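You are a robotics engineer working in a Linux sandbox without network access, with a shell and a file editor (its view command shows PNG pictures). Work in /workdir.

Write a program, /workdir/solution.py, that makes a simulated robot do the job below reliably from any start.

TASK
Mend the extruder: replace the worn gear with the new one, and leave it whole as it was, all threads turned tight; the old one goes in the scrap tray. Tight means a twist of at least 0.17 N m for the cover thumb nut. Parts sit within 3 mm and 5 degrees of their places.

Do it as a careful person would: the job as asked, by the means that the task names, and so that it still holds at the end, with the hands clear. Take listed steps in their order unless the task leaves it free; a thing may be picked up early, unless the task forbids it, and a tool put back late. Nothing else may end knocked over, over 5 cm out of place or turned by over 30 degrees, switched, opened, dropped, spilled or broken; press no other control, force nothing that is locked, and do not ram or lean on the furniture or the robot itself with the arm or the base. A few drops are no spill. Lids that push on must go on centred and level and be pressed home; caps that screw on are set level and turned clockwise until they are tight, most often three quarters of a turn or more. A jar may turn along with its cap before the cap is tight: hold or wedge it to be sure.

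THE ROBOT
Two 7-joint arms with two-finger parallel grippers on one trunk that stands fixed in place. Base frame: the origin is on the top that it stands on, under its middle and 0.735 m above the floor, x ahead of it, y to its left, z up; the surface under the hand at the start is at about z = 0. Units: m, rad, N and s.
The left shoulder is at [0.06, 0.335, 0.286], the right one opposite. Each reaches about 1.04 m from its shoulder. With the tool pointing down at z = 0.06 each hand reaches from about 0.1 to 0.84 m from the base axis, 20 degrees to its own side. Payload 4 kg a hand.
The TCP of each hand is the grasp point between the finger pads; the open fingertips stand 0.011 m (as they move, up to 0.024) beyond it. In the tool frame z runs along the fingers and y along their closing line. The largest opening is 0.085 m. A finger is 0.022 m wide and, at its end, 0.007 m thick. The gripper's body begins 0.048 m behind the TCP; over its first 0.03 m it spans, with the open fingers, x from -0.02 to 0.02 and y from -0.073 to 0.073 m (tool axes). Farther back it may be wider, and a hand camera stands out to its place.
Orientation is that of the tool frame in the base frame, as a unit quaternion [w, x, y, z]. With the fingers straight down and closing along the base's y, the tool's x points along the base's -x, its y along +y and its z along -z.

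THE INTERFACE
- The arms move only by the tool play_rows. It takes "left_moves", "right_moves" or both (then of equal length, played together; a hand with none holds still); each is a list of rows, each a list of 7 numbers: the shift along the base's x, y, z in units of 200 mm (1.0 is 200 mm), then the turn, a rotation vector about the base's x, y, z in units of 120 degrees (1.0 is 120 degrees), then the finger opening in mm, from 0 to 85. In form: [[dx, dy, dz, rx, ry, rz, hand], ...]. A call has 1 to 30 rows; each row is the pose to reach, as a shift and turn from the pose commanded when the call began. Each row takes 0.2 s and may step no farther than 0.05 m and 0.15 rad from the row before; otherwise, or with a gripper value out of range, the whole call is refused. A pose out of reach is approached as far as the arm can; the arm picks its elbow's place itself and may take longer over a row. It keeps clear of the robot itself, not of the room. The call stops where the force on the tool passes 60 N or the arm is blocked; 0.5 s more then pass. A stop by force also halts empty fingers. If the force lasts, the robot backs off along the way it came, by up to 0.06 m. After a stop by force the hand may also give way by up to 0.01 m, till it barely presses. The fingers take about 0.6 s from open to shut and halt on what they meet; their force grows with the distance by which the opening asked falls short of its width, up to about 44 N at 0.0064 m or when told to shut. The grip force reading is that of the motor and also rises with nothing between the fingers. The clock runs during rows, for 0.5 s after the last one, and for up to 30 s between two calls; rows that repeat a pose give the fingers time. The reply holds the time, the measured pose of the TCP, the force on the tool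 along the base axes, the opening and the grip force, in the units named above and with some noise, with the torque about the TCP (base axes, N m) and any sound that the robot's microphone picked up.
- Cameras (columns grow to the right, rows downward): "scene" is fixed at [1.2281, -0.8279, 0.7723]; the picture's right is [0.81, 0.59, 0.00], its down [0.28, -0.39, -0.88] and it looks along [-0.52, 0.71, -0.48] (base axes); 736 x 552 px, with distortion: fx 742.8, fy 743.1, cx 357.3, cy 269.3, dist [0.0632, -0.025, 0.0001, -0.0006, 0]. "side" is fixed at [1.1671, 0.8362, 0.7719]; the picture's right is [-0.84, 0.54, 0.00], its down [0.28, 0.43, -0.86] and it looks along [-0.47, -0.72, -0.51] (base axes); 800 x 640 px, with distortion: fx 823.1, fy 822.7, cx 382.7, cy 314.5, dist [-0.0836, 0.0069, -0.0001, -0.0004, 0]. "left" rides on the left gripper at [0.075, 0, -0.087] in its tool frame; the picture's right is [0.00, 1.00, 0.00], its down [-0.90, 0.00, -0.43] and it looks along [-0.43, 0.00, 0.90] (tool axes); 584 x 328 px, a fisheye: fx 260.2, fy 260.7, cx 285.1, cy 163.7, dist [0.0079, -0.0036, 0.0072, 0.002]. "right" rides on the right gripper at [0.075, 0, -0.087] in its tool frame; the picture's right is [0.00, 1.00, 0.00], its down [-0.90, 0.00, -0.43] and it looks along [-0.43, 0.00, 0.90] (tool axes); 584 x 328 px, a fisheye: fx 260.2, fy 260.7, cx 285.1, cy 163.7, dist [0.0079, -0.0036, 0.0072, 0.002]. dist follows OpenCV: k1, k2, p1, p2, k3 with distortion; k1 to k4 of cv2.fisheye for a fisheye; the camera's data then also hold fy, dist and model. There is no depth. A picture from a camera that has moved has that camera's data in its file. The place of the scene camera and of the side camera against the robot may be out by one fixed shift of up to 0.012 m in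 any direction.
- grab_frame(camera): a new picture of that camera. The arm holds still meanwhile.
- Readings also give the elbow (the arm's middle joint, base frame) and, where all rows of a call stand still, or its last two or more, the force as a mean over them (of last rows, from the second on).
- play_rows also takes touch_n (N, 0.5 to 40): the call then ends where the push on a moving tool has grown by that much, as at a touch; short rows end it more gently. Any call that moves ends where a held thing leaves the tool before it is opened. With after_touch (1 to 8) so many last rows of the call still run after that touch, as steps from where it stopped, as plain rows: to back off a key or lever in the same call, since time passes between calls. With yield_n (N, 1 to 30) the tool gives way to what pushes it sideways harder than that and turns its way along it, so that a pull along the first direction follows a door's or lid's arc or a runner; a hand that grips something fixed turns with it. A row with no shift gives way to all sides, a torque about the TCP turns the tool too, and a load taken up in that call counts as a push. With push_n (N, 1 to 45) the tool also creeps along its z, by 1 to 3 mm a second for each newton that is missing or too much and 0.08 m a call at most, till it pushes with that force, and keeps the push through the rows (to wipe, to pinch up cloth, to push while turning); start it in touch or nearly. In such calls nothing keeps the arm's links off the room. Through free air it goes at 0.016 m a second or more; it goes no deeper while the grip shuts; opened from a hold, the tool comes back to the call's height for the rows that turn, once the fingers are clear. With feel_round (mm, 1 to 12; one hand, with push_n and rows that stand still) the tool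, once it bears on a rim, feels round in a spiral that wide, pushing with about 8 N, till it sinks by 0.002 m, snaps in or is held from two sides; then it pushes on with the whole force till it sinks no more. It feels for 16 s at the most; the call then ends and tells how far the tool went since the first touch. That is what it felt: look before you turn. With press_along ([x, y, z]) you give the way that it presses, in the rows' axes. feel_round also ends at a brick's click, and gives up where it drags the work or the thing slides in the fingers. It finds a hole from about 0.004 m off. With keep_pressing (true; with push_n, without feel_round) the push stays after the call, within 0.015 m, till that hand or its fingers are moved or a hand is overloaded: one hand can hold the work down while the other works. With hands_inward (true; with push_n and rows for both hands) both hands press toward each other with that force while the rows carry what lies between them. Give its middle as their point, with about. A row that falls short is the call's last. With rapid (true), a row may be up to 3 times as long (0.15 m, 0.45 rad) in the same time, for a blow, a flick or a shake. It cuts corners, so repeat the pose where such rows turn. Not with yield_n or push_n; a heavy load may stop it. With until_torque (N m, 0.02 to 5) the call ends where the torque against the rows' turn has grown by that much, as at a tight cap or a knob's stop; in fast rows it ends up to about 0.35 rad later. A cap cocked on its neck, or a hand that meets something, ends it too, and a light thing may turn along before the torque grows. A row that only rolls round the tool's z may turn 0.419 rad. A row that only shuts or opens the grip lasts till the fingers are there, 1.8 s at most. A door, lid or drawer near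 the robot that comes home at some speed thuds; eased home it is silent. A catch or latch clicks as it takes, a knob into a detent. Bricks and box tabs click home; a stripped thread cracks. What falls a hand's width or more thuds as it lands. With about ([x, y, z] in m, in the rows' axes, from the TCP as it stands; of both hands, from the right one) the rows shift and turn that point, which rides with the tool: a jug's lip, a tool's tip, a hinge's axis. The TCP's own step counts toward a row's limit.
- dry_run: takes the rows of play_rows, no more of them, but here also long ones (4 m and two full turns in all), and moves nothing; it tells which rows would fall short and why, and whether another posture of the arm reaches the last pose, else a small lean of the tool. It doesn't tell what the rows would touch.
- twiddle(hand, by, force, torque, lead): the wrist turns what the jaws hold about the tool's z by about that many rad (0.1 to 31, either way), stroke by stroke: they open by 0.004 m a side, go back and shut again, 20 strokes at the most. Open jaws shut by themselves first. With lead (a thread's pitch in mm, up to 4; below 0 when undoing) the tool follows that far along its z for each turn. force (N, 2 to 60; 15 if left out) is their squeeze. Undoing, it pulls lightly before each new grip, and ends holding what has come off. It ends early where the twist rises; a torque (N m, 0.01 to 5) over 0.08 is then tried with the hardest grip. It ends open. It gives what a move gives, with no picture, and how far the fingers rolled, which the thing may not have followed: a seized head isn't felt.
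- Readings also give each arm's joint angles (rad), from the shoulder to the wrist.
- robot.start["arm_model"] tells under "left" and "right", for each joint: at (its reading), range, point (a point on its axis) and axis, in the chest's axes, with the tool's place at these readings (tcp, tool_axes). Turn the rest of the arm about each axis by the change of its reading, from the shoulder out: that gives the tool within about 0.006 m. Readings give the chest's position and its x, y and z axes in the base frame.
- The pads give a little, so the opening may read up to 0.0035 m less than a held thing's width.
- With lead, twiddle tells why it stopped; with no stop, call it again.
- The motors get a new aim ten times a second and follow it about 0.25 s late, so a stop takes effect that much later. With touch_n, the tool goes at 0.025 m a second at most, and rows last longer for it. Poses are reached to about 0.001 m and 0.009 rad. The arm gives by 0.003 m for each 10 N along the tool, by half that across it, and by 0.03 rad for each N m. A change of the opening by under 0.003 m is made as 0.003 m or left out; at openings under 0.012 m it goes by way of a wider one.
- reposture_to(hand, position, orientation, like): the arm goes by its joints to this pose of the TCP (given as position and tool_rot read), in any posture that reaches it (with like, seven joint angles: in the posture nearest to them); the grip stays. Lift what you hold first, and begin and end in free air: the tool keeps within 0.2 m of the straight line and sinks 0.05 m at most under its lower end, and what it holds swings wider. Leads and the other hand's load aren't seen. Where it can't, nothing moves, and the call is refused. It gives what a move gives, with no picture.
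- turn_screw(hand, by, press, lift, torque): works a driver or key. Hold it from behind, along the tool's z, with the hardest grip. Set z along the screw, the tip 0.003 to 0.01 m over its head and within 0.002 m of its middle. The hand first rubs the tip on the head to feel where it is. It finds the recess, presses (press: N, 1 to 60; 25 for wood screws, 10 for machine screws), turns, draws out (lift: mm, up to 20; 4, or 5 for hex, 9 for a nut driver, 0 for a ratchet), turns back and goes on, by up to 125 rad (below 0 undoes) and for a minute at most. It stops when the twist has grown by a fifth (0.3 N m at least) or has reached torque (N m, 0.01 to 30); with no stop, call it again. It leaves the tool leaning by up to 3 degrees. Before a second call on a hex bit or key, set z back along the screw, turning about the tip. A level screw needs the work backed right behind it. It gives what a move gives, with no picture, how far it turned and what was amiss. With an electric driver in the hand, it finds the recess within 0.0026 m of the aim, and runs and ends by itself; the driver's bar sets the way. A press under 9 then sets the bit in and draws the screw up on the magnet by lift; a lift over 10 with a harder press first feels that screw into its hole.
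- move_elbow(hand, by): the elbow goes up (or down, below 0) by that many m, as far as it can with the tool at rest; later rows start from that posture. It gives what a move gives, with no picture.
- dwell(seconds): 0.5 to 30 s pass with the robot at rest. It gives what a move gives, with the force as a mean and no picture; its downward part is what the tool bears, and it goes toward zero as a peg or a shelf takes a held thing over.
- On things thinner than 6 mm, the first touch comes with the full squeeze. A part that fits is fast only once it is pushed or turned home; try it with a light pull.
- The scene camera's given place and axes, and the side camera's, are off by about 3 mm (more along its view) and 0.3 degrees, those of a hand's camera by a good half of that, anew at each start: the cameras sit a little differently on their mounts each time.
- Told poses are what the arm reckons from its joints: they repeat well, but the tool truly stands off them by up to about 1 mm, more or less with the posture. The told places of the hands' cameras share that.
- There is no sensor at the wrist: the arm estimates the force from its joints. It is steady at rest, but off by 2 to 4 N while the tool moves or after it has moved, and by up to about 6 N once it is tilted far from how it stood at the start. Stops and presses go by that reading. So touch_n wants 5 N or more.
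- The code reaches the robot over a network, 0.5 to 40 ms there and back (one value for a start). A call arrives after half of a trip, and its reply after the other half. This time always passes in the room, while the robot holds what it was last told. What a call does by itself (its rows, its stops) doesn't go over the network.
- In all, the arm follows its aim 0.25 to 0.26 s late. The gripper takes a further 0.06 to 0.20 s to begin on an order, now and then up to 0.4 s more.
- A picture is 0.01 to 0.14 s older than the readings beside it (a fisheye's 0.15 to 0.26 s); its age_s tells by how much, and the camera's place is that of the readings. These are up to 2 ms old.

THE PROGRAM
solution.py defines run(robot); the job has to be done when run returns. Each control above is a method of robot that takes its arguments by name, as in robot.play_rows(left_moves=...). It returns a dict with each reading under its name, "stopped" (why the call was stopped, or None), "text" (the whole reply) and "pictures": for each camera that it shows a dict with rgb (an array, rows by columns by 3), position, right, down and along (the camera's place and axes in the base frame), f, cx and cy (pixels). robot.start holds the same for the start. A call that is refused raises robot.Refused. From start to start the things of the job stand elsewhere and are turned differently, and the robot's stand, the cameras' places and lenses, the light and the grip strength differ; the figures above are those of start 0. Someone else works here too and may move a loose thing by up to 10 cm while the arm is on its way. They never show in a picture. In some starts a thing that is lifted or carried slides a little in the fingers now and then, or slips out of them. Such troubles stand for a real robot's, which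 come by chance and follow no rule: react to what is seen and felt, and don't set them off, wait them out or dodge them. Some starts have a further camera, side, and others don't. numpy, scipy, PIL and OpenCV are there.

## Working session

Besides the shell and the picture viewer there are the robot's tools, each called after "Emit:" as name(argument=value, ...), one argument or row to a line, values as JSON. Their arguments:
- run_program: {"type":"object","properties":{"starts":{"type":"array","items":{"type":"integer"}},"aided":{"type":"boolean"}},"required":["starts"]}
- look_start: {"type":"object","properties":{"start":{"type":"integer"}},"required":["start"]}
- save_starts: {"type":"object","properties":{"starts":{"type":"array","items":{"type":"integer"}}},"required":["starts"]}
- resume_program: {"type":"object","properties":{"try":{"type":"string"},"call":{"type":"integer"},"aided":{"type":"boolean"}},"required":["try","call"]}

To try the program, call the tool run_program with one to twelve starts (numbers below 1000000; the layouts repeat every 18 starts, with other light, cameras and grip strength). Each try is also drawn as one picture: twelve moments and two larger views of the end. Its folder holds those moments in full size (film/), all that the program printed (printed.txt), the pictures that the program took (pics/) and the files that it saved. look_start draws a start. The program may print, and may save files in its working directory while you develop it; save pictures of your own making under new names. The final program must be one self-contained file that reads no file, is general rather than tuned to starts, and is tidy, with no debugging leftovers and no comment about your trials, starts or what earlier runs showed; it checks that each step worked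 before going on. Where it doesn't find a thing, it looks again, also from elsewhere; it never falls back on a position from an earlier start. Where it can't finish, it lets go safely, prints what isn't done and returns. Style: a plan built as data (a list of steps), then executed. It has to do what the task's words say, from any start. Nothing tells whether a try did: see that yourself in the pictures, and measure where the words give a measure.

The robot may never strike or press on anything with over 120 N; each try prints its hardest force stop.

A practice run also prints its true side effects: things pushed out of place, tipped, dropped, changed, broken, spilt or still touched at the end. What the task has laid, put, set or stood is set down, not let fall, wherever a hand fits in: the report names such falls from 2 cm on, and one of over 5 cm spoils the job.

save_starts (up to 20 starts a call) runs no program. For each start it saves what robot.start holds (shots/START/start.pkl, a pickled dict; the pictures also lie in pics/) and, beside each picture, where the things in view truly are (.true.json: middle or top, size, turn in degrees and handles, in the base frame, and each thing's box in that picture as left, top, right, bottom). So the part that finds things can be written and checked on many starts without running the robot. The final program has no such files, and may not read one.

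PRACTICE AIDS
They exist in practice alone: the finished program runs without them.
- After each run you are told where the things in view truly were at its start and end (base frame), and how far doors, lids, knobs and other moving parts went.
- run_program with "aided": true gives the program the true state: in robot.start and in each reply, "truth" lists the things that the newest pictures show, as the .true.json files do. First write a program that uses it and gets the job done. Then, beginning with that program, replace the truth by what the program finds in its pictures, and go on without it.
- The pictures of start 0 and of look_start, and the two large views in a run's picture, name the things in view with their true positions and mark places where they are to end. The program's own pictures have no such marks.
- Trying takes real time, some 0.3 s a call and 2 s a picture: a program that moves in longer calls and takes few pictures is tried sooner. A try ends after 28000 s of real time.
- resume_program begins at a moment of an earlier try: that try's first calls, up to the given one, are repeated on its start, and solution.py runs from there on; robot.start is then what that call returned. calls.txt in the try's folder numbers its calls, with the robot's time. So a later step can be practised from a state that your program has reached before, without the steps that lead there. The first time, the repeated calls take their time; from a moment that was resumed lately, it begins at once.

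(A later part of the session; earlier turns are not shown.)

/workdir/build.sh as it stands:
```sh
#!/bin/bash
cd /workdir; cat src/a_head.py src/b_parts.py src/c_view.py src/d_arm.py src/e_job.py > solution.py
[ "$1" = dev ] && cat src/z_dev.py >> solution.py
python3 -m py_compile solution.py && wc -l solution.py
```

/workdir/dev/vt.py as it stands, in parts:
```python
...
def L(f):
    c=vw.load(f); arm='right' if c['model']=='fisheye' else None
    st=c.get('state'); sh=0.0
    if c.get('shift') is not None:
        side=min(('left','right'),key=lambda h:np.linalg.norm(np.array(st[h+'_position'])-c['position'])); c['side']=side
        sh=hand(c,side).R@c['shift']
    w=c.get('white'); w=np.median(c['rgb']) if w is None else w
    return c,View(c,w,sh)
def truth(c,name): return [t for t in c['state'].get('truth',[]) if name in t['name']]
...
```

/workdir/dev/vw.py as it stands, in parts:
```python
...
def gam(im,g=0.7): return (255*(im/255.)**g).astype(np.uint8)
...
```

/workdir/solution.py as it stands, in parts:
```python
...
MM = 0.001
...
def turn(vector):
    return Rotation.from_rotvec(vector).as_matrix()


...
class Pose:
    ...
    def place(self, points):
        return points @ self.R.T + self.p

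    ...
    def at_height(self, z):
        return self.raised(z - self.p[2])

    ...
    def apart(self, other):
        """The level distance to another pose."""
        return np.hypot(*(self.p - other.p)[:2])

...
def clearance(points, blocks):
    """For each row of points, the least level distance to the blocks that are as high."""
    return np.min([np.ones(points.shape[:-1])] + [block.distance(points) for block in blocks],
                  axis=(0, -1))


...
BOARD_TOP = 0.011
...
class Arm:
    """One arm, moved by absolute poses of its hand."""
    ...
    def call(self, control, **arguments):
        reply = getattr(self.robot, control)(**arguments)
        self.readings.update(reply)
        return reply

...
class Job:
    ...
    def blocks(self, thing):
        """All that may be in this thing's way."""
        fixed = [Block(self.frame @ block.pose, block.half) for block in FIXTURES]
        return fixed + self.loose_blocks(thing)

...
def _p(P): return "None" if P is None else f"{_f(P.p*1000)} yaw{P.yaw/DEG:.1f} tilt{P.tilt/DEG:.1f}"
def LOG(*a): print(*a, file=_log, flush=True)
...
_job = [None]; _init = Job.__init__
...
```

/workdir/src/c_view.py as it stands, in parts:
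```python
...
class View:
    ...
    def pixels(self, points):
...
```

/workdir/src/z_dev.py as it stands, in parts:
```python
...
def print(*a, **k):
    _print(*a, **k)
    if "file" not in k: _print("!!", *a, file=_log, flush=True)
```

```bash
cd /workdir; cat > dev/inject.py <<'E'


# ================= fault injection (practice only) =================
_rng = [None]; _drops = {}
_glide = Arm.glide
def _glide2(self, target):
    j = _job[0]
    if _rng[0] is None: _rng[0] = np.random.default_rng(int(abs(self.readings["right_position"][0] * 1e4 + self.readings["left_position"][2] * 1e7)) + SEED)
    rng = _rng[0]
    if self.held and self.aim.apart(target) > 0.04 and _drops.get(self.held.name, 0) < 1 and rng.random() < RATE:
        kind = self.held.kind; out = np.c_[kind.outline.points, np.zeros(len(kind.outline.points))]
        for t in rng.random(12):
            spin = Rotation.from_matrix(target.R @ self.aim.R.T).as_rotvec()
            mid = Pose(self.aim.p + t * (target.p - self.aim.p), turn(spin * t) @ self.aim.R)
            part = (mid @ self.grip).at_height(BOARD_TOP)
            room = clearance(part.place(out)[None], j.blocks(self.held))[0]
            if room > ROOM * MM:
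                _drops[self.held.name] = 1
                _glide(self, mid); LOG("!! INJECT drop", self.held.name, _p(part), "room %.0f" % (room * 1e3))
                z = [0.0] * 6
                self.call("play_rows", **{self.side + "_moves": [z + [min(self.opening * 1e3 + 8, 85)]] * 4 + [z + [0.0]] * 4})
                break
    return _glide(self, target)
Arm.glide = _glide2
SEED, RATE, ROOM = 0, 0.45, 3
E
./build.sh dev; cat dev/inject.py >> solution.py; python3 -m py_compile solution.py
```

```text
1284 solution.py
```

Emit:
run_program(
  starts=[0,3,9,12,13,14],
  aided=true,
)

```text
start 0: the program ran to its end; ended at 640 s after 354 calls; force stops 0; side effects: none; picture: runs/019_start0/film.png
truly, at the start (base frame, m): new gear middle [0.652, -0.092, 0.024], turned 102.0 degrees; idler arm middle [0.58, -0.049, 0.086], turned 90.0 degrees; shaft bearing middle [0.57, -0.07, 0.099], turned 90.0 degrees; gear cover middle [0.57, -0.07, 0.098], turned 90.0 degrees; cover thumb nut middle [0.57, -0.122, 0.108], turned 90.0 degrees; cover thumb nut middle [0.57, -0.018, 0.108], turned 90.0 degrees; worn gear middle [0.57, -0.07, 0.082], turned 90.0 degrees; extruder scrap top [0.645, 0.155, 0.015], turned 90.0 degrees; leaflet middle [0.291, -0.098, 0.133], turned 94.0 degrees; extruder body middle [0.57, -0.07, 0.059], turned 90.0 degrees; extruder service board middle [0.57, -0.07, 0.011], turned 90.0 degrees; scrap tray middle [0.645, 0.155, 0.023], turned 90.0 degrees
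truly, at the end (base frame, m): new gear middle [0.652, -0.092, 0.024], turned 102.0 degrees; idler arm middle [0.58, -0.049, 0.086], turned 90.0 degrees; shaft bearing middle [0.57, -0.07, 0.099], turned 90.0 degrees; gear cover middle [0.57, -0.07, 0.098], turned 90.0 degrees; cover thumb nut middle [0.488, -0.167, 0.018], turned 24.0 degrees; cover thumb nut middle [0.57, -0.018, 0.108], turned 90.0 degrees; worn gear middle [0.57, -0.07, 0.082], turned 90.0 degrees; extruder scrap top [0.645, 0.155, 0.015], turned 90.0 degrees; leaflet middle [0.291, -0.098, 0.133], turned 94.0 degrees; scrap tray middle [0.645, 0.155, 0.023], turned 90.0 degrees
remove first nut: the first nut slipped out of the fingers
remove first nut: the first nut is nowhere to be seen
remove first nut: the first nut is nowhere to be seen
remove first nut: the first nut is nowhere to be seen
remove first nut: the first nut is nowhere to be seen
remove first nut: the first nut is nowhere to be seen
remove first nut: the first nut is nowhere to be seen
Not done: remove first nut, check cover, remove second nut, check cover, remove cover, remove bearing, remove idler, scrap worn gear, install new gear, install idler, install bearing, install cover, start thread first nut, tighten first nut, check cover, start thread second nut, tighten second nut, inspect

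start 3: the program ran to its end; ended at 520 s after 345 calls; force stops 0; side effects: none; picture: runs/019_start3/film.png
truly, at the start (base frame, m): new gear middle [0.417, 0.028, 0.024], turned 160.0 degrees; idler arm middle [0.529, 0.001, 0.086], turned 90.0 degrees; shaft bearing middle [0.52, -0.02, 0.099], turned 90.0 degrees; gear cover middle [0.52, -0.02, 0.098], turned 90.0 degrees; cover thumb nut middle [0.52, -0.072, 0.108], turned 90.0 degrees; cover thumb nut middle [0.52, 0.032, 0.108], turned 90.0 degrees; worn gear middle [0.52, -0.02, 0.082], turned 90.0 degrees; extruder scrap top [0.446, 0.157, 0.015], turned -82.0 degrees; extruder body middle [0.52, -0.02, 0.059], turned 90.0 degrees; scrap tray middle [0.446, 0.157, 0.023], turned -82.0 degrees; leaflet middle [0.225, -0.001, 0.133], turned 82.0 degrees; extruder service board middle [0.52, -0.02, 0.011], turned 90.0 degrees
truly, at the end (base frame, m): new gear middle [0.417, 0.028, 0.024], turned 160.0 degrees; idler arm middle [0.516, -0.183, 0.017], turned 89.0 degrees; shaft bearing middle [0.423, -0.047, 0.016], turned 90.0 degrees; gear cover middle [0.411, -0.179, 0.023], turned 89.0 degrees; cover thumb nut middle [0.563, -0.138, 0.018], turned 152.0 degrees; cover thumb nut middle [0.621, 0.108, 0.018], turned -134.0 degrees; worn gear middle [0.454, 0.057, 0.025], turned -109.0 degrees; extruder scrap top [0.446, 0.157, 0.015], turned -82.0 degrees; scrap tray middle [0.446, 0.157, 0.023], turned -82.0 degrees
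remove second nut: the second nut slipped out of the fingers
remove idler: the idler slipped out of the fingers
scrap worn gear: the worn gear slipped out of the fingers
scrap worn gear: the fingers came down on something beside the worn gear
scrap worn gear: the fingers came down on something beside the worn gear
scrap worn gear: the fingers came down on something beside the worn gear
scrap worn gear: the fingers came down on something beside the worn gear
scrap worn gear: the fingers came down on something beside the worn gear
scrap worn gear: the fingers came down on something beside the worn gear
Not done: scrap worn gear, install new gear, install idler, install bearing, install cover, start thread first nut, tighten first nut, check cover, start thread second nut, tighten second nut, inspect

start 9: the program ran to its end; ended at 477 s after 296 calls; force stops 0; side effects: none; picture: runs/019_start9/film.png
truly, at the start (base frame, m): new gear middle [0.476, -0.088, 0.024], turned -36.0 degrees; idler arm middle [0.58, -0.049, 0.086], turned 90.0 degrees; shaft bearing middle [0.57, -0.07, 0.099], turned 90.0 degrees; gear cover middle [0.57, -0.07, 0.098], turned 90.0 degrees; cover thumb nut middle [0.57, -0.122, 0.108], turned 90.0 degrees; cover thumb nut middle [0.57, -0.018, 0.108], turned 90.0 degrees; worn gear middle [0.57, -0.07, 0.082], turned 90.0 degrees; extruder scrap top [0.545, 0.126, 0.015], turned 149.0 degrees; scrap tray middle [0.545, 0.126, 0.023], turned 149.0 degrees; extruder body middle [0.57, -0.07, 0.059], turned 90.0 degrees; leaflet middle [0.261, -0.091, 0.133], turned 92.0 degrees; extruder service board middle [0.57, -0.07, 0.011], turned 90.0 degrees
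truly, at the end (base frame, m): new gear middle [0.571, -0.07, 0.082], turned -108.0 degrees; idler arm middle [0.571, -0.163, 0.017], turned 90.0 degrees; shaft bearing middle [0.673, -0.088, 0.016], turned 90.0 degrees; gear cover middle [0.464, -0.223, 0.023], turned 90.0 degrees; cover thumb nut middle [0.612, -0.187, 0.018], turned 165.0 degrees; cover thumb nut middle [0.513, 0.042, 0.018], turned -176.0 degrees; worn gear middle [0.546, 0.126, 0.028], turned 132.0 degrees; extruder scrap top [0.545, 0.126, 0.015], turned 149.0 degrees; leaflet middle [0.261, -0.091, 0.133], turned 92.0 degrees; scrap tray middle [0.545, 0.126, 0.023], turned 149.0 degrees
remove cover: the cover slipped out of the fingers
remove idler: the idler slipped out of the fingers
scrap worn gear: the worn gear slipped out of the fingers
install new gear: the new gear slipped out of the fingers
install new gear: the new gear is not in its seat
install idler: there is no room for the fingers round the idler
install idler: there is no room for the fingers round the idler
install idler: there is no room for the fingers round the idler
install idler: there is no room for the fingers round the idler
install idler: there is no room for the fingers round the idler
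install idler: there is no room for the fingers round the idler
install idler: there is no room for the fingers round the idler
Not done: install idler, install bearing, install cover, start thread first nut, tighten first nut, check cover, start thread second nut, tighten second nut, inspect

start 12: the program ran to its end; ended at 859 s after 500 calls; force stops 0; side effects: none; picture: runs/019_start12/film.png
truly, at the start (base frame, m): new gear middle [0.431, -0.26, 0.024], turned -127.0 degrees; idler arm middle [0.53, -0.149, 0.086], turned 90.0 degrees; shaft bearing middle [0.52, -0.17, 0.099], turned 90.0 degrees; gear cover middle [0.52, -0.17, 0.098], turned 90.0 degrees; cover thumb nut middle [0.52, -0.222, 0.108], turned 90.0 degrees; cover thumb nut middle [0.52, -0.118, 0.108], turned 90.0 degrees; worn gear middle [0.52, -0.17, 0.082], turned 90.0 degrees; extruder scrap top [0.595, 0.055, 0.015], turned 90.0 degrees; scrap tray middle [0.595, 0.055, 0.023], turned 90.0 degrees; leaflet middle [0.242, -0.174, 0.133], turned 93.0 degrees; extruder body middle [0.52, -0.17, 0.059], turned 90.0 degrees; extruder service board middle [0.52, -0.17, 0.011], turned 90.0 degrees
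truly, at the end (base frame, m): new gear middle [0.521, -0.167, 0.082], turned -125.0 degrees; idler arm middle [0.529, -0.146, 0.086], turned 92.0 degrees; shaft bearing middle [0.521, -0.167, 0.099], turned 85.0 degrees; gear cover middle [0.521, -0.167, 0.098], turned 91.0 degrees; cover thumb nut middle [0.523, -0.219, 0.108], turned 85.0 degrees; cover thumb nut middle [0.519, -0.115, 0.108], turned 79.0 degrees; worn gear middle [0.596, 0.055, 0.028], turned 144.0 degrees; extruder scrap top [0.596, 0.055, 0.015], turned 90.0 degrees; leaflet middle [0.242, -0.174, 0.133], turned 93.0 degrees; extruder body middle [0.521, -0.167, 0.059], turned 92.0 degrees; extruder service board middle [0.521, -0.17, 0.011], turned 90.0 degrees
remove second nut: the second nut slipped out of the fingers
install bearing: the bearing slipped out of the fingers
install bearing: the bearing is not in its seat
The extruder is whole again with its new gear, and the worn gear is in the tray.

start 13: the program ran to its end; ended at 643 s after 355 calls; force stops 0; side effects: none; picture: runs/019_start13/film.png
truly, at the start (base frame, m): new gear middle [0.466, -0.094, 0.024], turned 59.0 degrees; idler arm middle [0.579, -0.049, 0.086], turned 90.0 degrees; shaft bearing middle [0.57, -0.07, 0.099], turned 90.0 degrees; gear cover middle [0.57, -0.07, 0.098], turned 90.0 degrees; cover thumb nut middle [0.57, -0.122, 0.108], turned 90.0 degrees; cover thumb nut middle [0.57, -0.018, 0.108], turned 90.0 degrees; worn gear middle [0.57, -0.07, 0.082], turned 90.0 degrees; extruder scrap top [0.473, 0.095, 0.015], turned -152.0 degrees; scrap tray middle [0.473, 0.095, 0.023], turned -152.0 degrees; leaflet middle [0.269, -0.09, 0.133], turned 97.0 degrees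; extruder body middle [0.57, -0.07, 0.059], turned 90.0 degrees; extruder service board middle [0.57, -0.07, 0.011], turned 90.0 degrees
truly, at the end (base frame, m): new gear middle [0.466, -0.094, 0.024], turned 60.0 degrees; idler arm middle [0.579, -0.05, 0.086], turned 90.0 degrees; shaft bearing middle [0.57, -0.071, 0.099], turned 90.0 degrees; gear cover middle [0.57, -0.071, 0.098], turned 90.0 degrees; cover thumb nut middle [0.504, -0.154, 0.023], turned 85.0 degrees; cover thumb nut middle [0.57, -0.019, 0.108], turned 90.0 degrees; worn gear middle [0.57, -0.071, 0.082], turned 90.0 degrees; extruder scrap top [0.473, 0.095, 0.015], turned -152.0 degrees; leaflet middle [0.269, -0.09, 0.133], turned 97.0 degrees; scrap tray middle [0.473, 0.095, 0.023], turned -152.0 degrees
remove first nut: the first nut slipped out of the fingers
remove first nut: the first nut is nowhere to be seen
remove first nut: the first nut is nowhere to be seen
remove first nut: the first nut is nowhere to be seen
remove first nut: the first nut is nowhere to be seen
remove first nut: the first nut is nowhere to be seen
remove first nut: the first nut is nowhere to be seen
Not done: remove first nut, check cover, remove second nut, check cover, remove cover, remove bearing, remove idler, scrap worn gear, install new gear, install idler, install bearing, install cover, start thread first nut, tighten first nut, check cover, start thread second nut, tighten second nut, inspect

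start 14: the program ran to its end; ended at 632 s after 354 calls; force stops 0; side effects: none; picture: runs/019_start14/film.png
truly, at the start (base frame, m): new gear middle [0.408, 0.058, 0.024], turned -172.0 degrees; idler arm middle [0.529, 0.001, 0.086], turned 90.0 degrees; shaft bearing middle [0.52, -0.02, 0.099], turned 90.0 degrees; gear cover middle [0.52, -0.02, 0.098], turned 90.0 degrees; cover thumb nut middle [0.52, -0.072, 0.108], turned 90.0 degrees; cover thumb nut middle [0.52, 0.032, 0.108], turned 90.0 degrees; worn gear middle [0.52, -0.02, 0.082], turned 90.0 degrees; extruder scrap top [0.595, 0.205, 0.015], turned 90.0 degrees; leaflet middle [0.228, -0.036, 0.133], turned 83.0 degrees; scrap tray middle [0.595, 0.205, 0.023], turned 90.0 degrees; extruder body middle [0.52, -0.02, 0.059], turned 90.0 degrees; extruder service board middle [0.52, -0.02, 0.011], turned 90.0 degrees
truly, at the end (base frame, m): new gear middle [0.408, 0.058, 0.024], turned -172.0 degrees; idler arm middle [0.53, 0.0, 0.086], turned 90.0 degrees; shaft bearing middle [0.52, -0.02, 0.099], turned 90.0 degrees; gear cover middle [0.52, -0.02, 0.098], turned 90.0 degrees; cover thumb nut middle [0.519, -0.132, 0.018], turned 26.0 degrees; cover thumb nut middle [0.52, 0.032, 0.108], turned 90.0 degrees; worn gear middle [0.52, -0.02, 0.082], turned 90.0 degrees; extruder scrap top [0.595, 0.205, 0.015], turned 90.0 degrees; scrap tray middle [0.595, 0.205, 0.023], turned 90.0 degrees
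remove first nut: the first nut slipped out of the fingers
remove first nut: the first nut is nowhere to be seen
remove first nut: the first nut is nowhere to be seen
remove first nut: the first nut is nowhere to be seen
remove first nut: the first nut is nowhere to be seen
remove first nut: the first nut is nowhere to be seen
remove first nut: the first nut is nowhere to be seen
Not done: remove first nut, check cover, remove second nut, check cover, remove cover, remove bearing, remove idler, scrap worn gear, install new gear, install idler, install bearing, install cover, start thread first nut, tighten first nut, check cover, start thread second nut, tighten second nut, inspect
```

```bash
cd /workdir; grep -h INJECT runs/019*/log.txt | cut -c1-110; dev/lg 019_start14 80 100 130; dev/lg 019_start0 80 92 130
```

```text
!! INJECT drop first nut (597.9 -164.2 11.0) yaw2.7 tilt0.0 room 11
!! INJECT drop second nut (522.8 -57.7 11.0) yaw-1.5 tilt0.0 room 29
!! INJECT drop bearing (607.8 -186.3 11.0) yaw0.2 tilt0.1 room 34
!! INJECT drop first nut (592.5 -158.3 11.0) yaw3.4 tilt0.0 room 3
!! INJECT drop first nut (557.7 -130.9 11.0) yaw0.8 tilt0.0 room 26
!! INJECT drop second nut (550.5 92.6 11.0) yaw-0.7 tilt0.0 room 31
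!! INJECT drop idler (506.9 -177.8 11.0) yaw-0.8 tilt0.0 room 18
!! INJECT drop cover (464.4 -222.8 11.0) yaw-0.4 tilt0.0 room 7
!! INJECT drop idler (562.7 -157.3 11.0) yaw-0.4 tilt0.0 room 10
!! INJECT drop worn gear (551.3 46.2 11.0) yaw-0.1 tilt0.0 room 6
!! INJECT drop new gear (495.4 -83.8 11.0) yaw-0.7 tilt0.2 room 14
  #80 r roll<travel  (519.8 -72.4 167.9) yaw-81.7 F(-1 -1 1) Tz-0.27 o=24.9/40 w=1.32 ez=0.62 
  #81 r glide  (557.7 -131.3 167.6) yaw-88.9 F(-1 -2 2) Tz-0.22 o=24.9/41 w=1.34 ez=0.62 
!! INJECT drop first nut (557.7 -130.9 11.0) yaw0.8 room 26
  #82 r travel<set_down  (557.6 -131.2 167.5) yaw-88.9 F(-1 -2 2) Tz-0.22 o=0.0/29 w=1.34 ez=0.62 ['heard: thud']
  #83 r glide  (561.9 -138.1 167.4) yaw-89.8 F(-0 -1 2) Tz-0.19 o=0.0/29 w=1.33 ez=0.62 
!! remove first nut: the first nut slipped out of the fingers
  #84 r set_jaws<recover  (562.1 -138.0 168.0) yaw-89.8 F(-1 -1 2) Tz-0.20 o=30.0/0 w=1.33 ez=0.62 
  #85 r glide  (562.0 -158.3 200.2) yaw-89.8 F(0 -1 2) Tz-0.13 o=30.0/0 w=1.36 ez=0.63 
  #86 PIC p008 right
    = spot first nut r330 None
  #87 r roll<travel  (562.2 -158.0 200.0) yaw177.3 tilt0.5 F(-0 -1 1) Tz-0.21 o=30.0/0 w=0.35 ez=0.51 
  #88 r glide  (541.6 -137.8 200.3) yaw180.0 F(1 -1 1) Tz-0.33 o=30.0/0 w=0.36 ez=0.51 
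  #89 PIC p009 right
    = spot first nut r330 None
  #90 r roll<travel  (542.3 -138.4 199.9) yaw89.0 F(-1 -0 0) Tz-0.24 o=30.0/0 w=-1.12 ez=0.45 
  #91 r glide  (562.0 -117.4 199.4) yaw90.2 F(0 -2 1) Tz-0.08 o=30.0/0 w=-1.21 ez=0.46 
  #92 PIC p010 right
    = spot first nut r330 None
  #93 r roll<travel  (562.4 -118.8 200.0) yaw-86.9 F(1 -2 1) Tz-0.20 o=30.0/0 w=0.89 ez=0.60 
  #94 r glide  (449.9 -190.8 200.2) yaw-90.0 F(0 1 2) Tz-0.24 o=30.0/0 w=0.87 ez=0.66 
  #95 PIC p011 right
    = spot first nut r330 None
  #96 r glide  (590.5 -190.7 199.7) yaw-90.0 F(-2 -1 1) Tz-0.19 o=30.0/0 w=0.99 ez=0.60 
  #97 PIC p012 right
    = spot first nut r330 None
  #98 r glide  (450.5 109.7 201.5) yaw-90.1 F(-1 -2 -0) Tz-0.06 o=30.0/0 w=0.44 ez=0.57 
  #99 PIC p013 right
    = spot first nut r330 None
  #100 r glide  (430.5 -369.0 349.4) yaw-90.0 F(-1 -0 2) Tz0.04 o=30.0/0 w=1.54 ez=0.70 
  #80 r roll<travel  (571.3 -121.0 168.7) yaw-82.3 F(-1 0 -2) Tz-0.06 o=24.9/44 w=1.31 ez=0.61 
  #81 r glide  (598.3 -164.8 167.6) yaw-87.2 F(-0 -0 -1) Tz-0.06 o=24.9/44 w=1.32 ez=0.60 
!! INJECT drop first nut (597.9 -164.2 11.0) yaw2.7 room 11
  #82 r travel<set_down  (598.2 -164.7 167.6) yaw-87.2 F(-0 -0 -1) Tz-0.08 o=0.0/31 w=1.32 ez=0.60 ['heard: thud']
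  #83 r glide  (612.3 -186.7 167.5) yaw-89.9 F(-2 -2 1) Tz-0.03 o=0.0/31 w=1.32 ez=0.60 
!! remove first nut: the first nut slipped out of the fingers
  #84 r set_jaws<recover  (612.2 -186.6 168.4) yaw-89.9 F(-2 -2 0) Tz-0.02 o=30.0/0 w=1.32 ez=0.60 
  #85 r glide  (612.4 -207.0 200.6) yaw-89.9 F(0 -0 1) Tz-0.15 o=30.0/0 w=1.35 ez=0.61 
  #86 PIC p008 right
    = spot first nut r330 None
  #87 r roll<travel  (612.3 -206.2 199.9) yaw177.4 F(2 -1 1) Tz-0.02 o=30.0/0 w=0.31 ez=0.53 
  #88 r glide  (592.1 -186.9 199.6) yaw179.9 F(1 -1 0) Tz0.04 o=30.0/0 w=0.33 ez=0.54 
  #89 PIC p009 right
    = spot first nut r330 None
  #90 r roll<travel  (592.3 -187.1 199.7) yaw88.4 F(-0 -2 -2) Tz-0.08 o=30.0/0 w=-1.15 ez=0.48 
  #91 r glide  (612.6 -166.5 199.1) yaw90.0 F(-1 1 1) Tz0.00 o=30.0/0 w=-1.20 ez=0.48 
  #92 PIC p010 right
    = spot first nut r330 None
```

```bash
cd /workdir; python3 dev/vw.py v/a.png 2 1.2 0,0,584,328 runs/019_start14/p008.pkl runs/019_start14/p009.pkl runs/019_start0/p008.pkl runs/019_start0/p011.pkl runs/019_start13/p008.pkl runs/019_start13/p009.pkl; python3 - <<'E'
exec(open('/workdir/dev/vt.py').read())
for f in ('019_start14/p008','019_start0/p008','019_start13/p008'):
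    c,v=L(f'/workdir/runs/{f}.pkl'); print(f,[ {k:t[k] for k in ('centre','tilt','foot_top_z')} for t in truth(c,'thumb')])
E
```

```text
019_start14/p008 [{'centre': [0.519, -0.132, 0.018], 'tilt': 180, 'foot_top_z': [0.011, 0.025]}, {'centre': [0.52, 0.032, 0.108], 'tilt': 0, 'foot_top_z': [0.101, 0.115]}]
019_start0/p008 [{'centre': [0.488, -0.167, 0.018], 'tilt': 180, 'foot_top_z': [0.011, 0.025]}, {'centre': [0.57, -0.018, 0.108], 'tilt': 0, 'foot_top_z': [0.101, 0.115]}]
019_start13/p008 [{'centre': [0.504, -0.154, 0.023], 'tilt': 90, 'foot_top_z': [0.006, 0.041]}, {'centre': [0.57, -0.019, 0.108], 'tilt': 0, 'foot_top_z': [0.101, 0.115]}]
```

View /workdir/v/a.png

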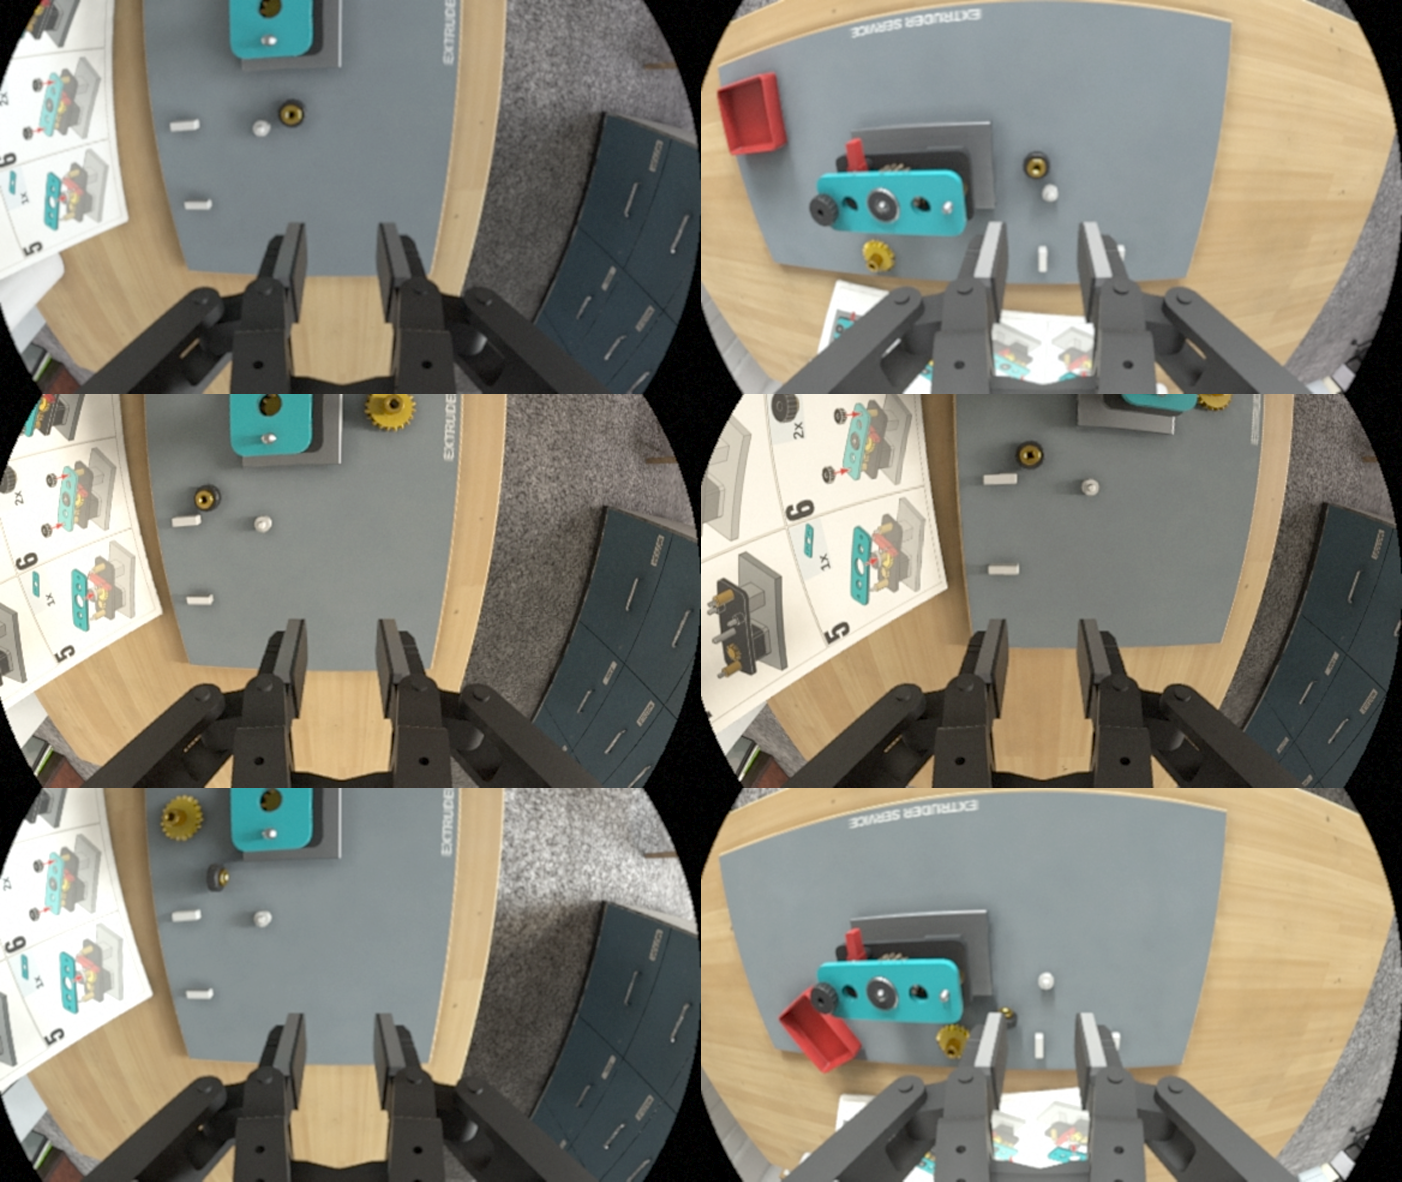

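```bash
cd /workdir; ls runs | tr '\n' ' '; echo; grep -l "slip\|left the tool\|thud" runs/0{0,1}*/log.txt runs/0{0,1}*/printed.txt 2>/dev/null | grep -v "019_" | tr '\n' ' '; echo; for f in $(grep -l "slip\|thud" runs/0{0,1}*/log.txt | grep -v "019_\|013_\|016_"); do echo "== $f"; grep -m1 -B4 -A6 "slip\|thud" $f | cut -c1-220; done
```

```text
002_start0 003_start0 004_start0 005_start0 006_start0 007_start0 008_start0 009_start1 009_start2 009_start3 009_start4 009_start5 009_start6 009_start7 009_start8 010_start0 010_start2 010_start4 011_start1 011_start10 011_start11 011_start12 011_start13 011_start14 011_start3 011_start5 011_start6 011_start7 011_start8 011_start9 012_start12 013_start10 013_start12 014_start12 015_start12 016_start12 016_start14 016_start15 016_start16 016_start17 016_start2 016_start4 016_start6 017_start14 018_start180 018_start181 018_start183 018_start185 018_start187 018_start188 018_start189 018_start190 018_start191 018_start193 019_start0 019_start12 019_start13 019_start14 019_start3 019_start9 
runs/010_start4/log.txt runs/011_start13/log.txt runs/011_start3/log.txt runs/011_start5/log.txt runs/013_start12/log.txt runs/016_start14/log.txt runs/010_start4/printed.txt runs/011_start13/printed.txt runs/011_start3/printed.txt runs/011_start5/printed.txt runs/016_start14/printed.txt 
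== runs/010_start4/log.txt
  #235 t=427.1 PIC p024 right
      truth in hand idler arm (5.7 0.2 -17.7) tilt 0
    = grip_seen idler depth0 (0.2 -9.9 -17.7) yaw90.6 tilt1.7 was (0.5 -9.1 -17.7) yaw90.0 tilt0.1
  #236 t=428.7 r move<glide  (642.3 -279.2 168.2) yaw-90.6 tilt0.2 F(-1 1 -1) Tz-0.11 o=73.1/34 w=1.04 ez=0.54 
  #237 t=430.2 r move<glide  (611.6 -162.5 168.2) yaw-90.6 tilt0.3 F(0 0 -0) Tz-0.16 o=0.0/26 w=0.83 ez=0.55 ['heard: thud', 'stopped in row 4 (right hand): the held thing left the tool; the commanded pose is now the mea
!! install idler: the idler slipped out of the fingers
  #238 t=431.5 r set_jaws<recover  (611.6 -162.8 168.0) yaw-90.6 tilt0.3 F(0 0 -0) Tz-0.10 o=29.9/0 w=0.83 ez=0.55 
  #239 t=433.1 r move<glide  (611.6 -163.0 212.6) yaw-90.3 tilt0.2 F(-0 1 -1) Tz-0.01 o=85.3/0 w=0.87 ez=0.56 
  #240 t=433.1 PIC p025 right
    = spot idler None
    = spot idler None
== runs/011_start13/log.txt
  #264 t=462.4 PIC p046 right
      truth in hand shaft bearing (-0.7 -0.2 -26.0) tilt 0
    = grip_seen bearing depth0 (-0.5 0.0 -25.7) yaw89.7 tilt0.4 was (-0.1 -0.2 -25.7) yaw89.7 tilt0.4
  #265 t=463.9 r move<glide  (549.6 -279.9 168.7) yaw-89.8 tilt0.2 F(2 -0 -1) Tz0.04 o=27.9/43 w=1.09 ez=0.62 
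  #266 t=465.4 r move<glide  (564.8 -123.4 167.7) yaw-89.8 tilt0.3 F(0 -2 1) Tz-0.02 o=0.0/34 w=0.84 ez=0.59 ['heard: thud', 'stopped in row 5 (right hand): the held thing left the tool; the commanded pose is now the mea
!! install bearing: the bearing slipped out of the fingers
  #267 t=466.7 r set_jaws<recover  (564.6 -123.2 167.5) yaw-89.8 tilt0.3 F(-0 -2 1) Tz-0.01 o=30.0/0 w=0.84 ez=0.59 
  #268 t=467.8 r move<glide  (564.7 -122.9 212.7) yaw-90.2 tilt0.3 F(1 -1 -2) Tz-0.02 o=42.0/0 w=0.87 ez=0.60 
  #269 t=467.8 PIC p047 right
    = spot bearing None
    = spot bearing None
== runs/011_start3/log.txt
    = tug True
  #118 t=270.4 r move<take_seated {'touch_n': 20} (521.3 30.6 139.6) yaw-0.3 tilt0.3 F(-1 1 -1) Tz-0.09 o=24.8/40 w=1.91 ez=0.50 
  #119 t=271.3 r move<glide  (520.5 30.8 168.1) yaw-0.5 tilt0.2 F(0 0 -2) Tz0.07 o=24.8/40 w=1.94 ez=0.51 
  #120 t=272.9 r roll<travel  (521.4 31.3 168.1) yaw-69.6 tilt0.3 F(-1 1 -1) Tz0.01 o=24.8/40 w=1.16 ez=0.59 
  #121 t=274.9 r move<glide  (626.3 -151.7 168.0) yaw-90.0 tilt0.2 F(-0 1 -0) Tz-0.01 o=0.0/29 w=1.20 ez=0.58 ['heard: thud', 'stopped in row 7 (right hand): the held thing left the tool; the commanded pose is now the me
!! remove second nut: the second nut slipped out of the fingers
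  #122 t=276.2 r set_jaws<recover  (626.3 -151.7 167.9) yaw-90.0 tilt0.2 F(-0 1 -0) Tz0.00 o=30.0/0 w=1.20 ez=0.58 
  #123 t=277.3 r move<glide  (626.1 -171.8 220.7) yaw-90.0 tilt0.2 F(-1 1 -1) Tz0.07 o=30.0/0 w=1.24 ez=0.60 
  #124 t=277.3 PIC p011 right
    = spot second nut (630.5 -162.1 11.0) yaw-0.1 tilt0.0 m1.12
STEP remove cover call 124
== runs/011_start5/log.txt
    = feel_down short -0.2
  #146 t=303.1 r set_jaws<close_on_seated  (570.3 -119.8 119.5) yaw90.4 tilt0.0 F(0 0 0) Tz0.10 o=28.1/37 w=-1.37 ez=0.53 
  #147 t=304.8 r move<take_seated {'touch_n': 20} (571.0 -120.1 137.2) yaw90.4 tilt0.1 F(-0 1 -2) Tz-0.16 o=28.1/37 w=-1.38 ez=0.54 
  #148 t=305.7 r move<glide  (570.8 -120.0 168.2) yaw90.4 tilt0.1 F(0 2 -1) Tz-0.05 o=28.1/37 w=-1.41 ez=0.55 
  #149 t=307.4 r move<glide  (550.8 -320.8 168.0) yaw90.5 tilt0.2 F(0 1 0) Tz-0.19 o=0.0/29 w=-0.97 ez=0.59 ['heard: thud', 'stopped in row 6 (right hand): the held thing left the tool; the commanded pose is now the meas
!! remove bearing: the bearing slipped out of the fingers
  #150 t=308.7 r set_jaws<recover  (550.9 -320.9 168.0) yaw90.5 tilt0.2 F(1 1 0) Tz-0.15 o=30.0/0 w=-0.97 ez=0.59 
  #151 t=309.8 r move<glide  (550.8 -301.1 220.0) yaw90.5 tilt0.1 F(-0 -0 -0) Tz-0.14 o=30.0/0 w=-1.07 ez=0.60 
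  #152 t=309.8 PIC p015 right
    = spot bearing None
  #153 t=312.5 r move<glide  (569.7 50.3 220.0) yaw90.5 tilt0.2 F(-0 1 -0) Tz-0.06 o=30.0/0 w=-1.85 ez=0.51 grep: runs/00*/log.txt: No such file or directory
```

```bash
cd /workdir; awk '/STEP scrap/{p=1} p' runs/019_start3/log.txt | grep -m12 "INJECT\|PIC\|spot\|short\|best" | cut -c1-120; awk '/STEP install idler/{p=1} p' runs/019_start9/log.txt | grep -m5 "PIC\|spot\|best" | cut -c1-120; python3 - <<'E'
exec(open('/workdir/dev/vt.py').read())
import re
from PIL import Image
ims=[]
def crop(f,p,half=40):
    c,v=L(f'/workdir/runs/{f}.pkl'); u,w=v.pixels(np.array(p)); x0=int(np.clip(u-half,0,584-2*half)); y0=int(np.clip(w-half,0,328-2*half))
    ims.append(vw.gam(cv2.resize(c['rgb'][y0:y0+2*half,x0:x0+2*half],(400,400),interpolation=cv2.INTER_CUBIC))); return c
def last(run,pat):
    return run+'/'+re.findall(r'PIC (p\d+) right\n    = spot '+pat,open(f'/workdir/runs/{run}/log.txt').read())[-1]
c=crop(last('019_start3','worn gear'),[.454,.057,.02],70); print(truth(c,'worn'))
crop(last('019_start9','idler'),[.571,-.163,.02],70)
crop('019_start14/p008',[.519,-.132,.02],20)
crop('019_start13/p008',[.504,-.154,.02],20)
crop('019_start13/p011',[.504,-.154,.02],20)
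crop('019_start13/p010',[.504,-.154,.02],20)
Image.fromarray(np.vstack([np.hstack(ims[:3]),np.hstack(ims[3:])])).save('/workdir/v/a.png')
E
```

```text
    = feel_down short -0.0
  #212 t=376.8 PIC p018 right
    = spot worn gear r330 None
  #215 t=380.0 PIC p019 right
    = spot worn gear r330 None
  #218 t=383.2 PIC p020 right
    = spot worn gear r330 None
  #221 t=389.1 PIC p021 right
    = spot worn gear r330 None
  #223 t=390.6 PIC p022 right
    = spot worn gear r330 None
  #225 t=393.2 PIC p023 right
    = best_grasp 0 (572.1 -157.0 27.5) yaw89.3 tilt0.0 room -10
  #282 t=464.7 PIC p034 right
    = spot idler r20 (562.6 -156.9 11.0) yaw-0.9 tilt0.0 m1.00
    = best_grasp 0 (572.1 -157.1 27.5) yaw89.1 tilt0.0 room -10
  #284 t=465.9 PIC p035 right
[{'name': 'worn gear', 'centre': [0.462, 0.072, 0.025], 'size': [0.043, 0.043, 0.025], 'yaw': -96.0, 'tilt': 128, 'foot_top_z': [-0.006, 0.055]}]
```

View /workdir/v/a.png

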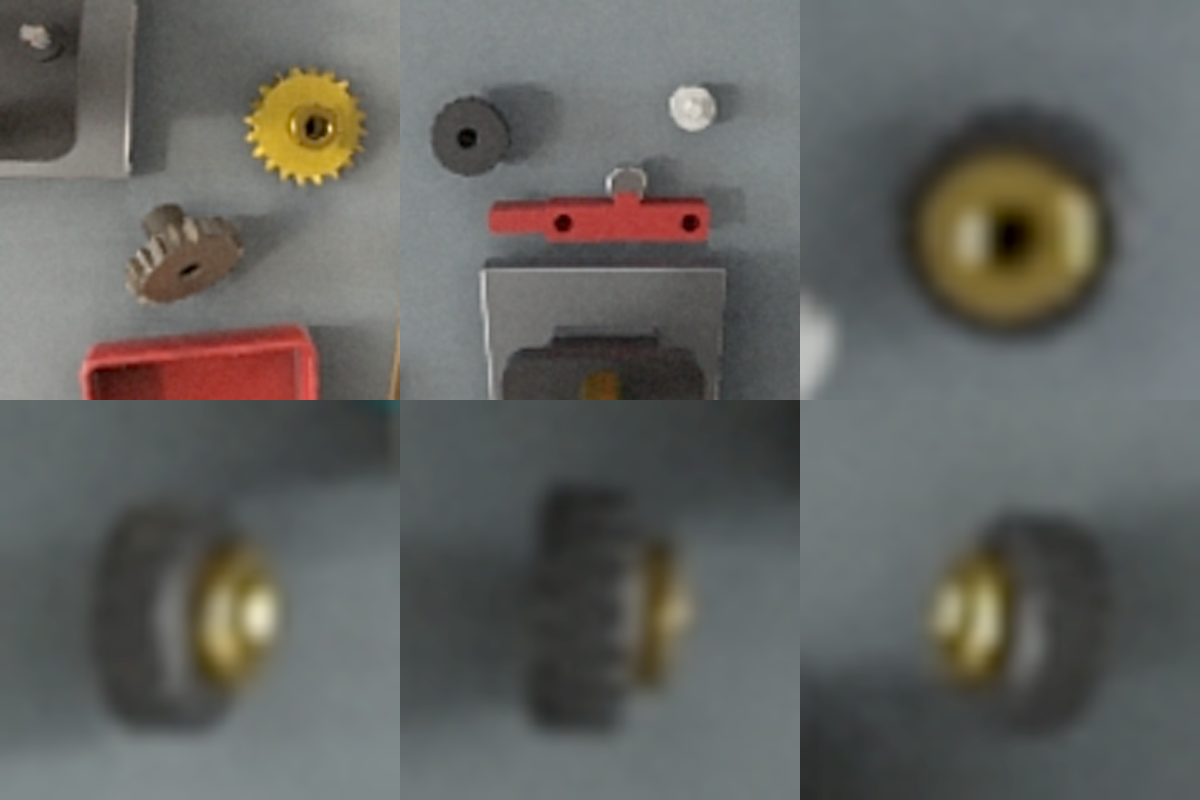

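```bash
cd /workdir; cat build.sh; ./build.sh; wc -l src/* solution.py; ls runs | tail -20
```

```text
#!/bin/bash
cd /workdir; cat src/a_head.py src/b_parts.py src/c_view.py src/d_arm.py src/e_job.py > solution.py
[ "$1" = dev ] && cat src/z_dev.py >> solution.py
python3 -m py_compile solution.py && wc -l solution.py
1218 solution.py
   110 src/a_head.py
   141 src/b_parts.py
   160 src/c_view.py
   228 src/d_arm.py
   579 src/e_job.py
    66 src/z_dev.py
  1218 solution.py
  2502 total
016_start2
016_start4
016_start6
017_start14
018_start180
018_start181
018_start183
018_start185
018_start187
018_start188
018_start189
018_start190
018_start191
018_start193
019_start0
019_start12
019_start13
019_start14
019_start3
019_start9
```

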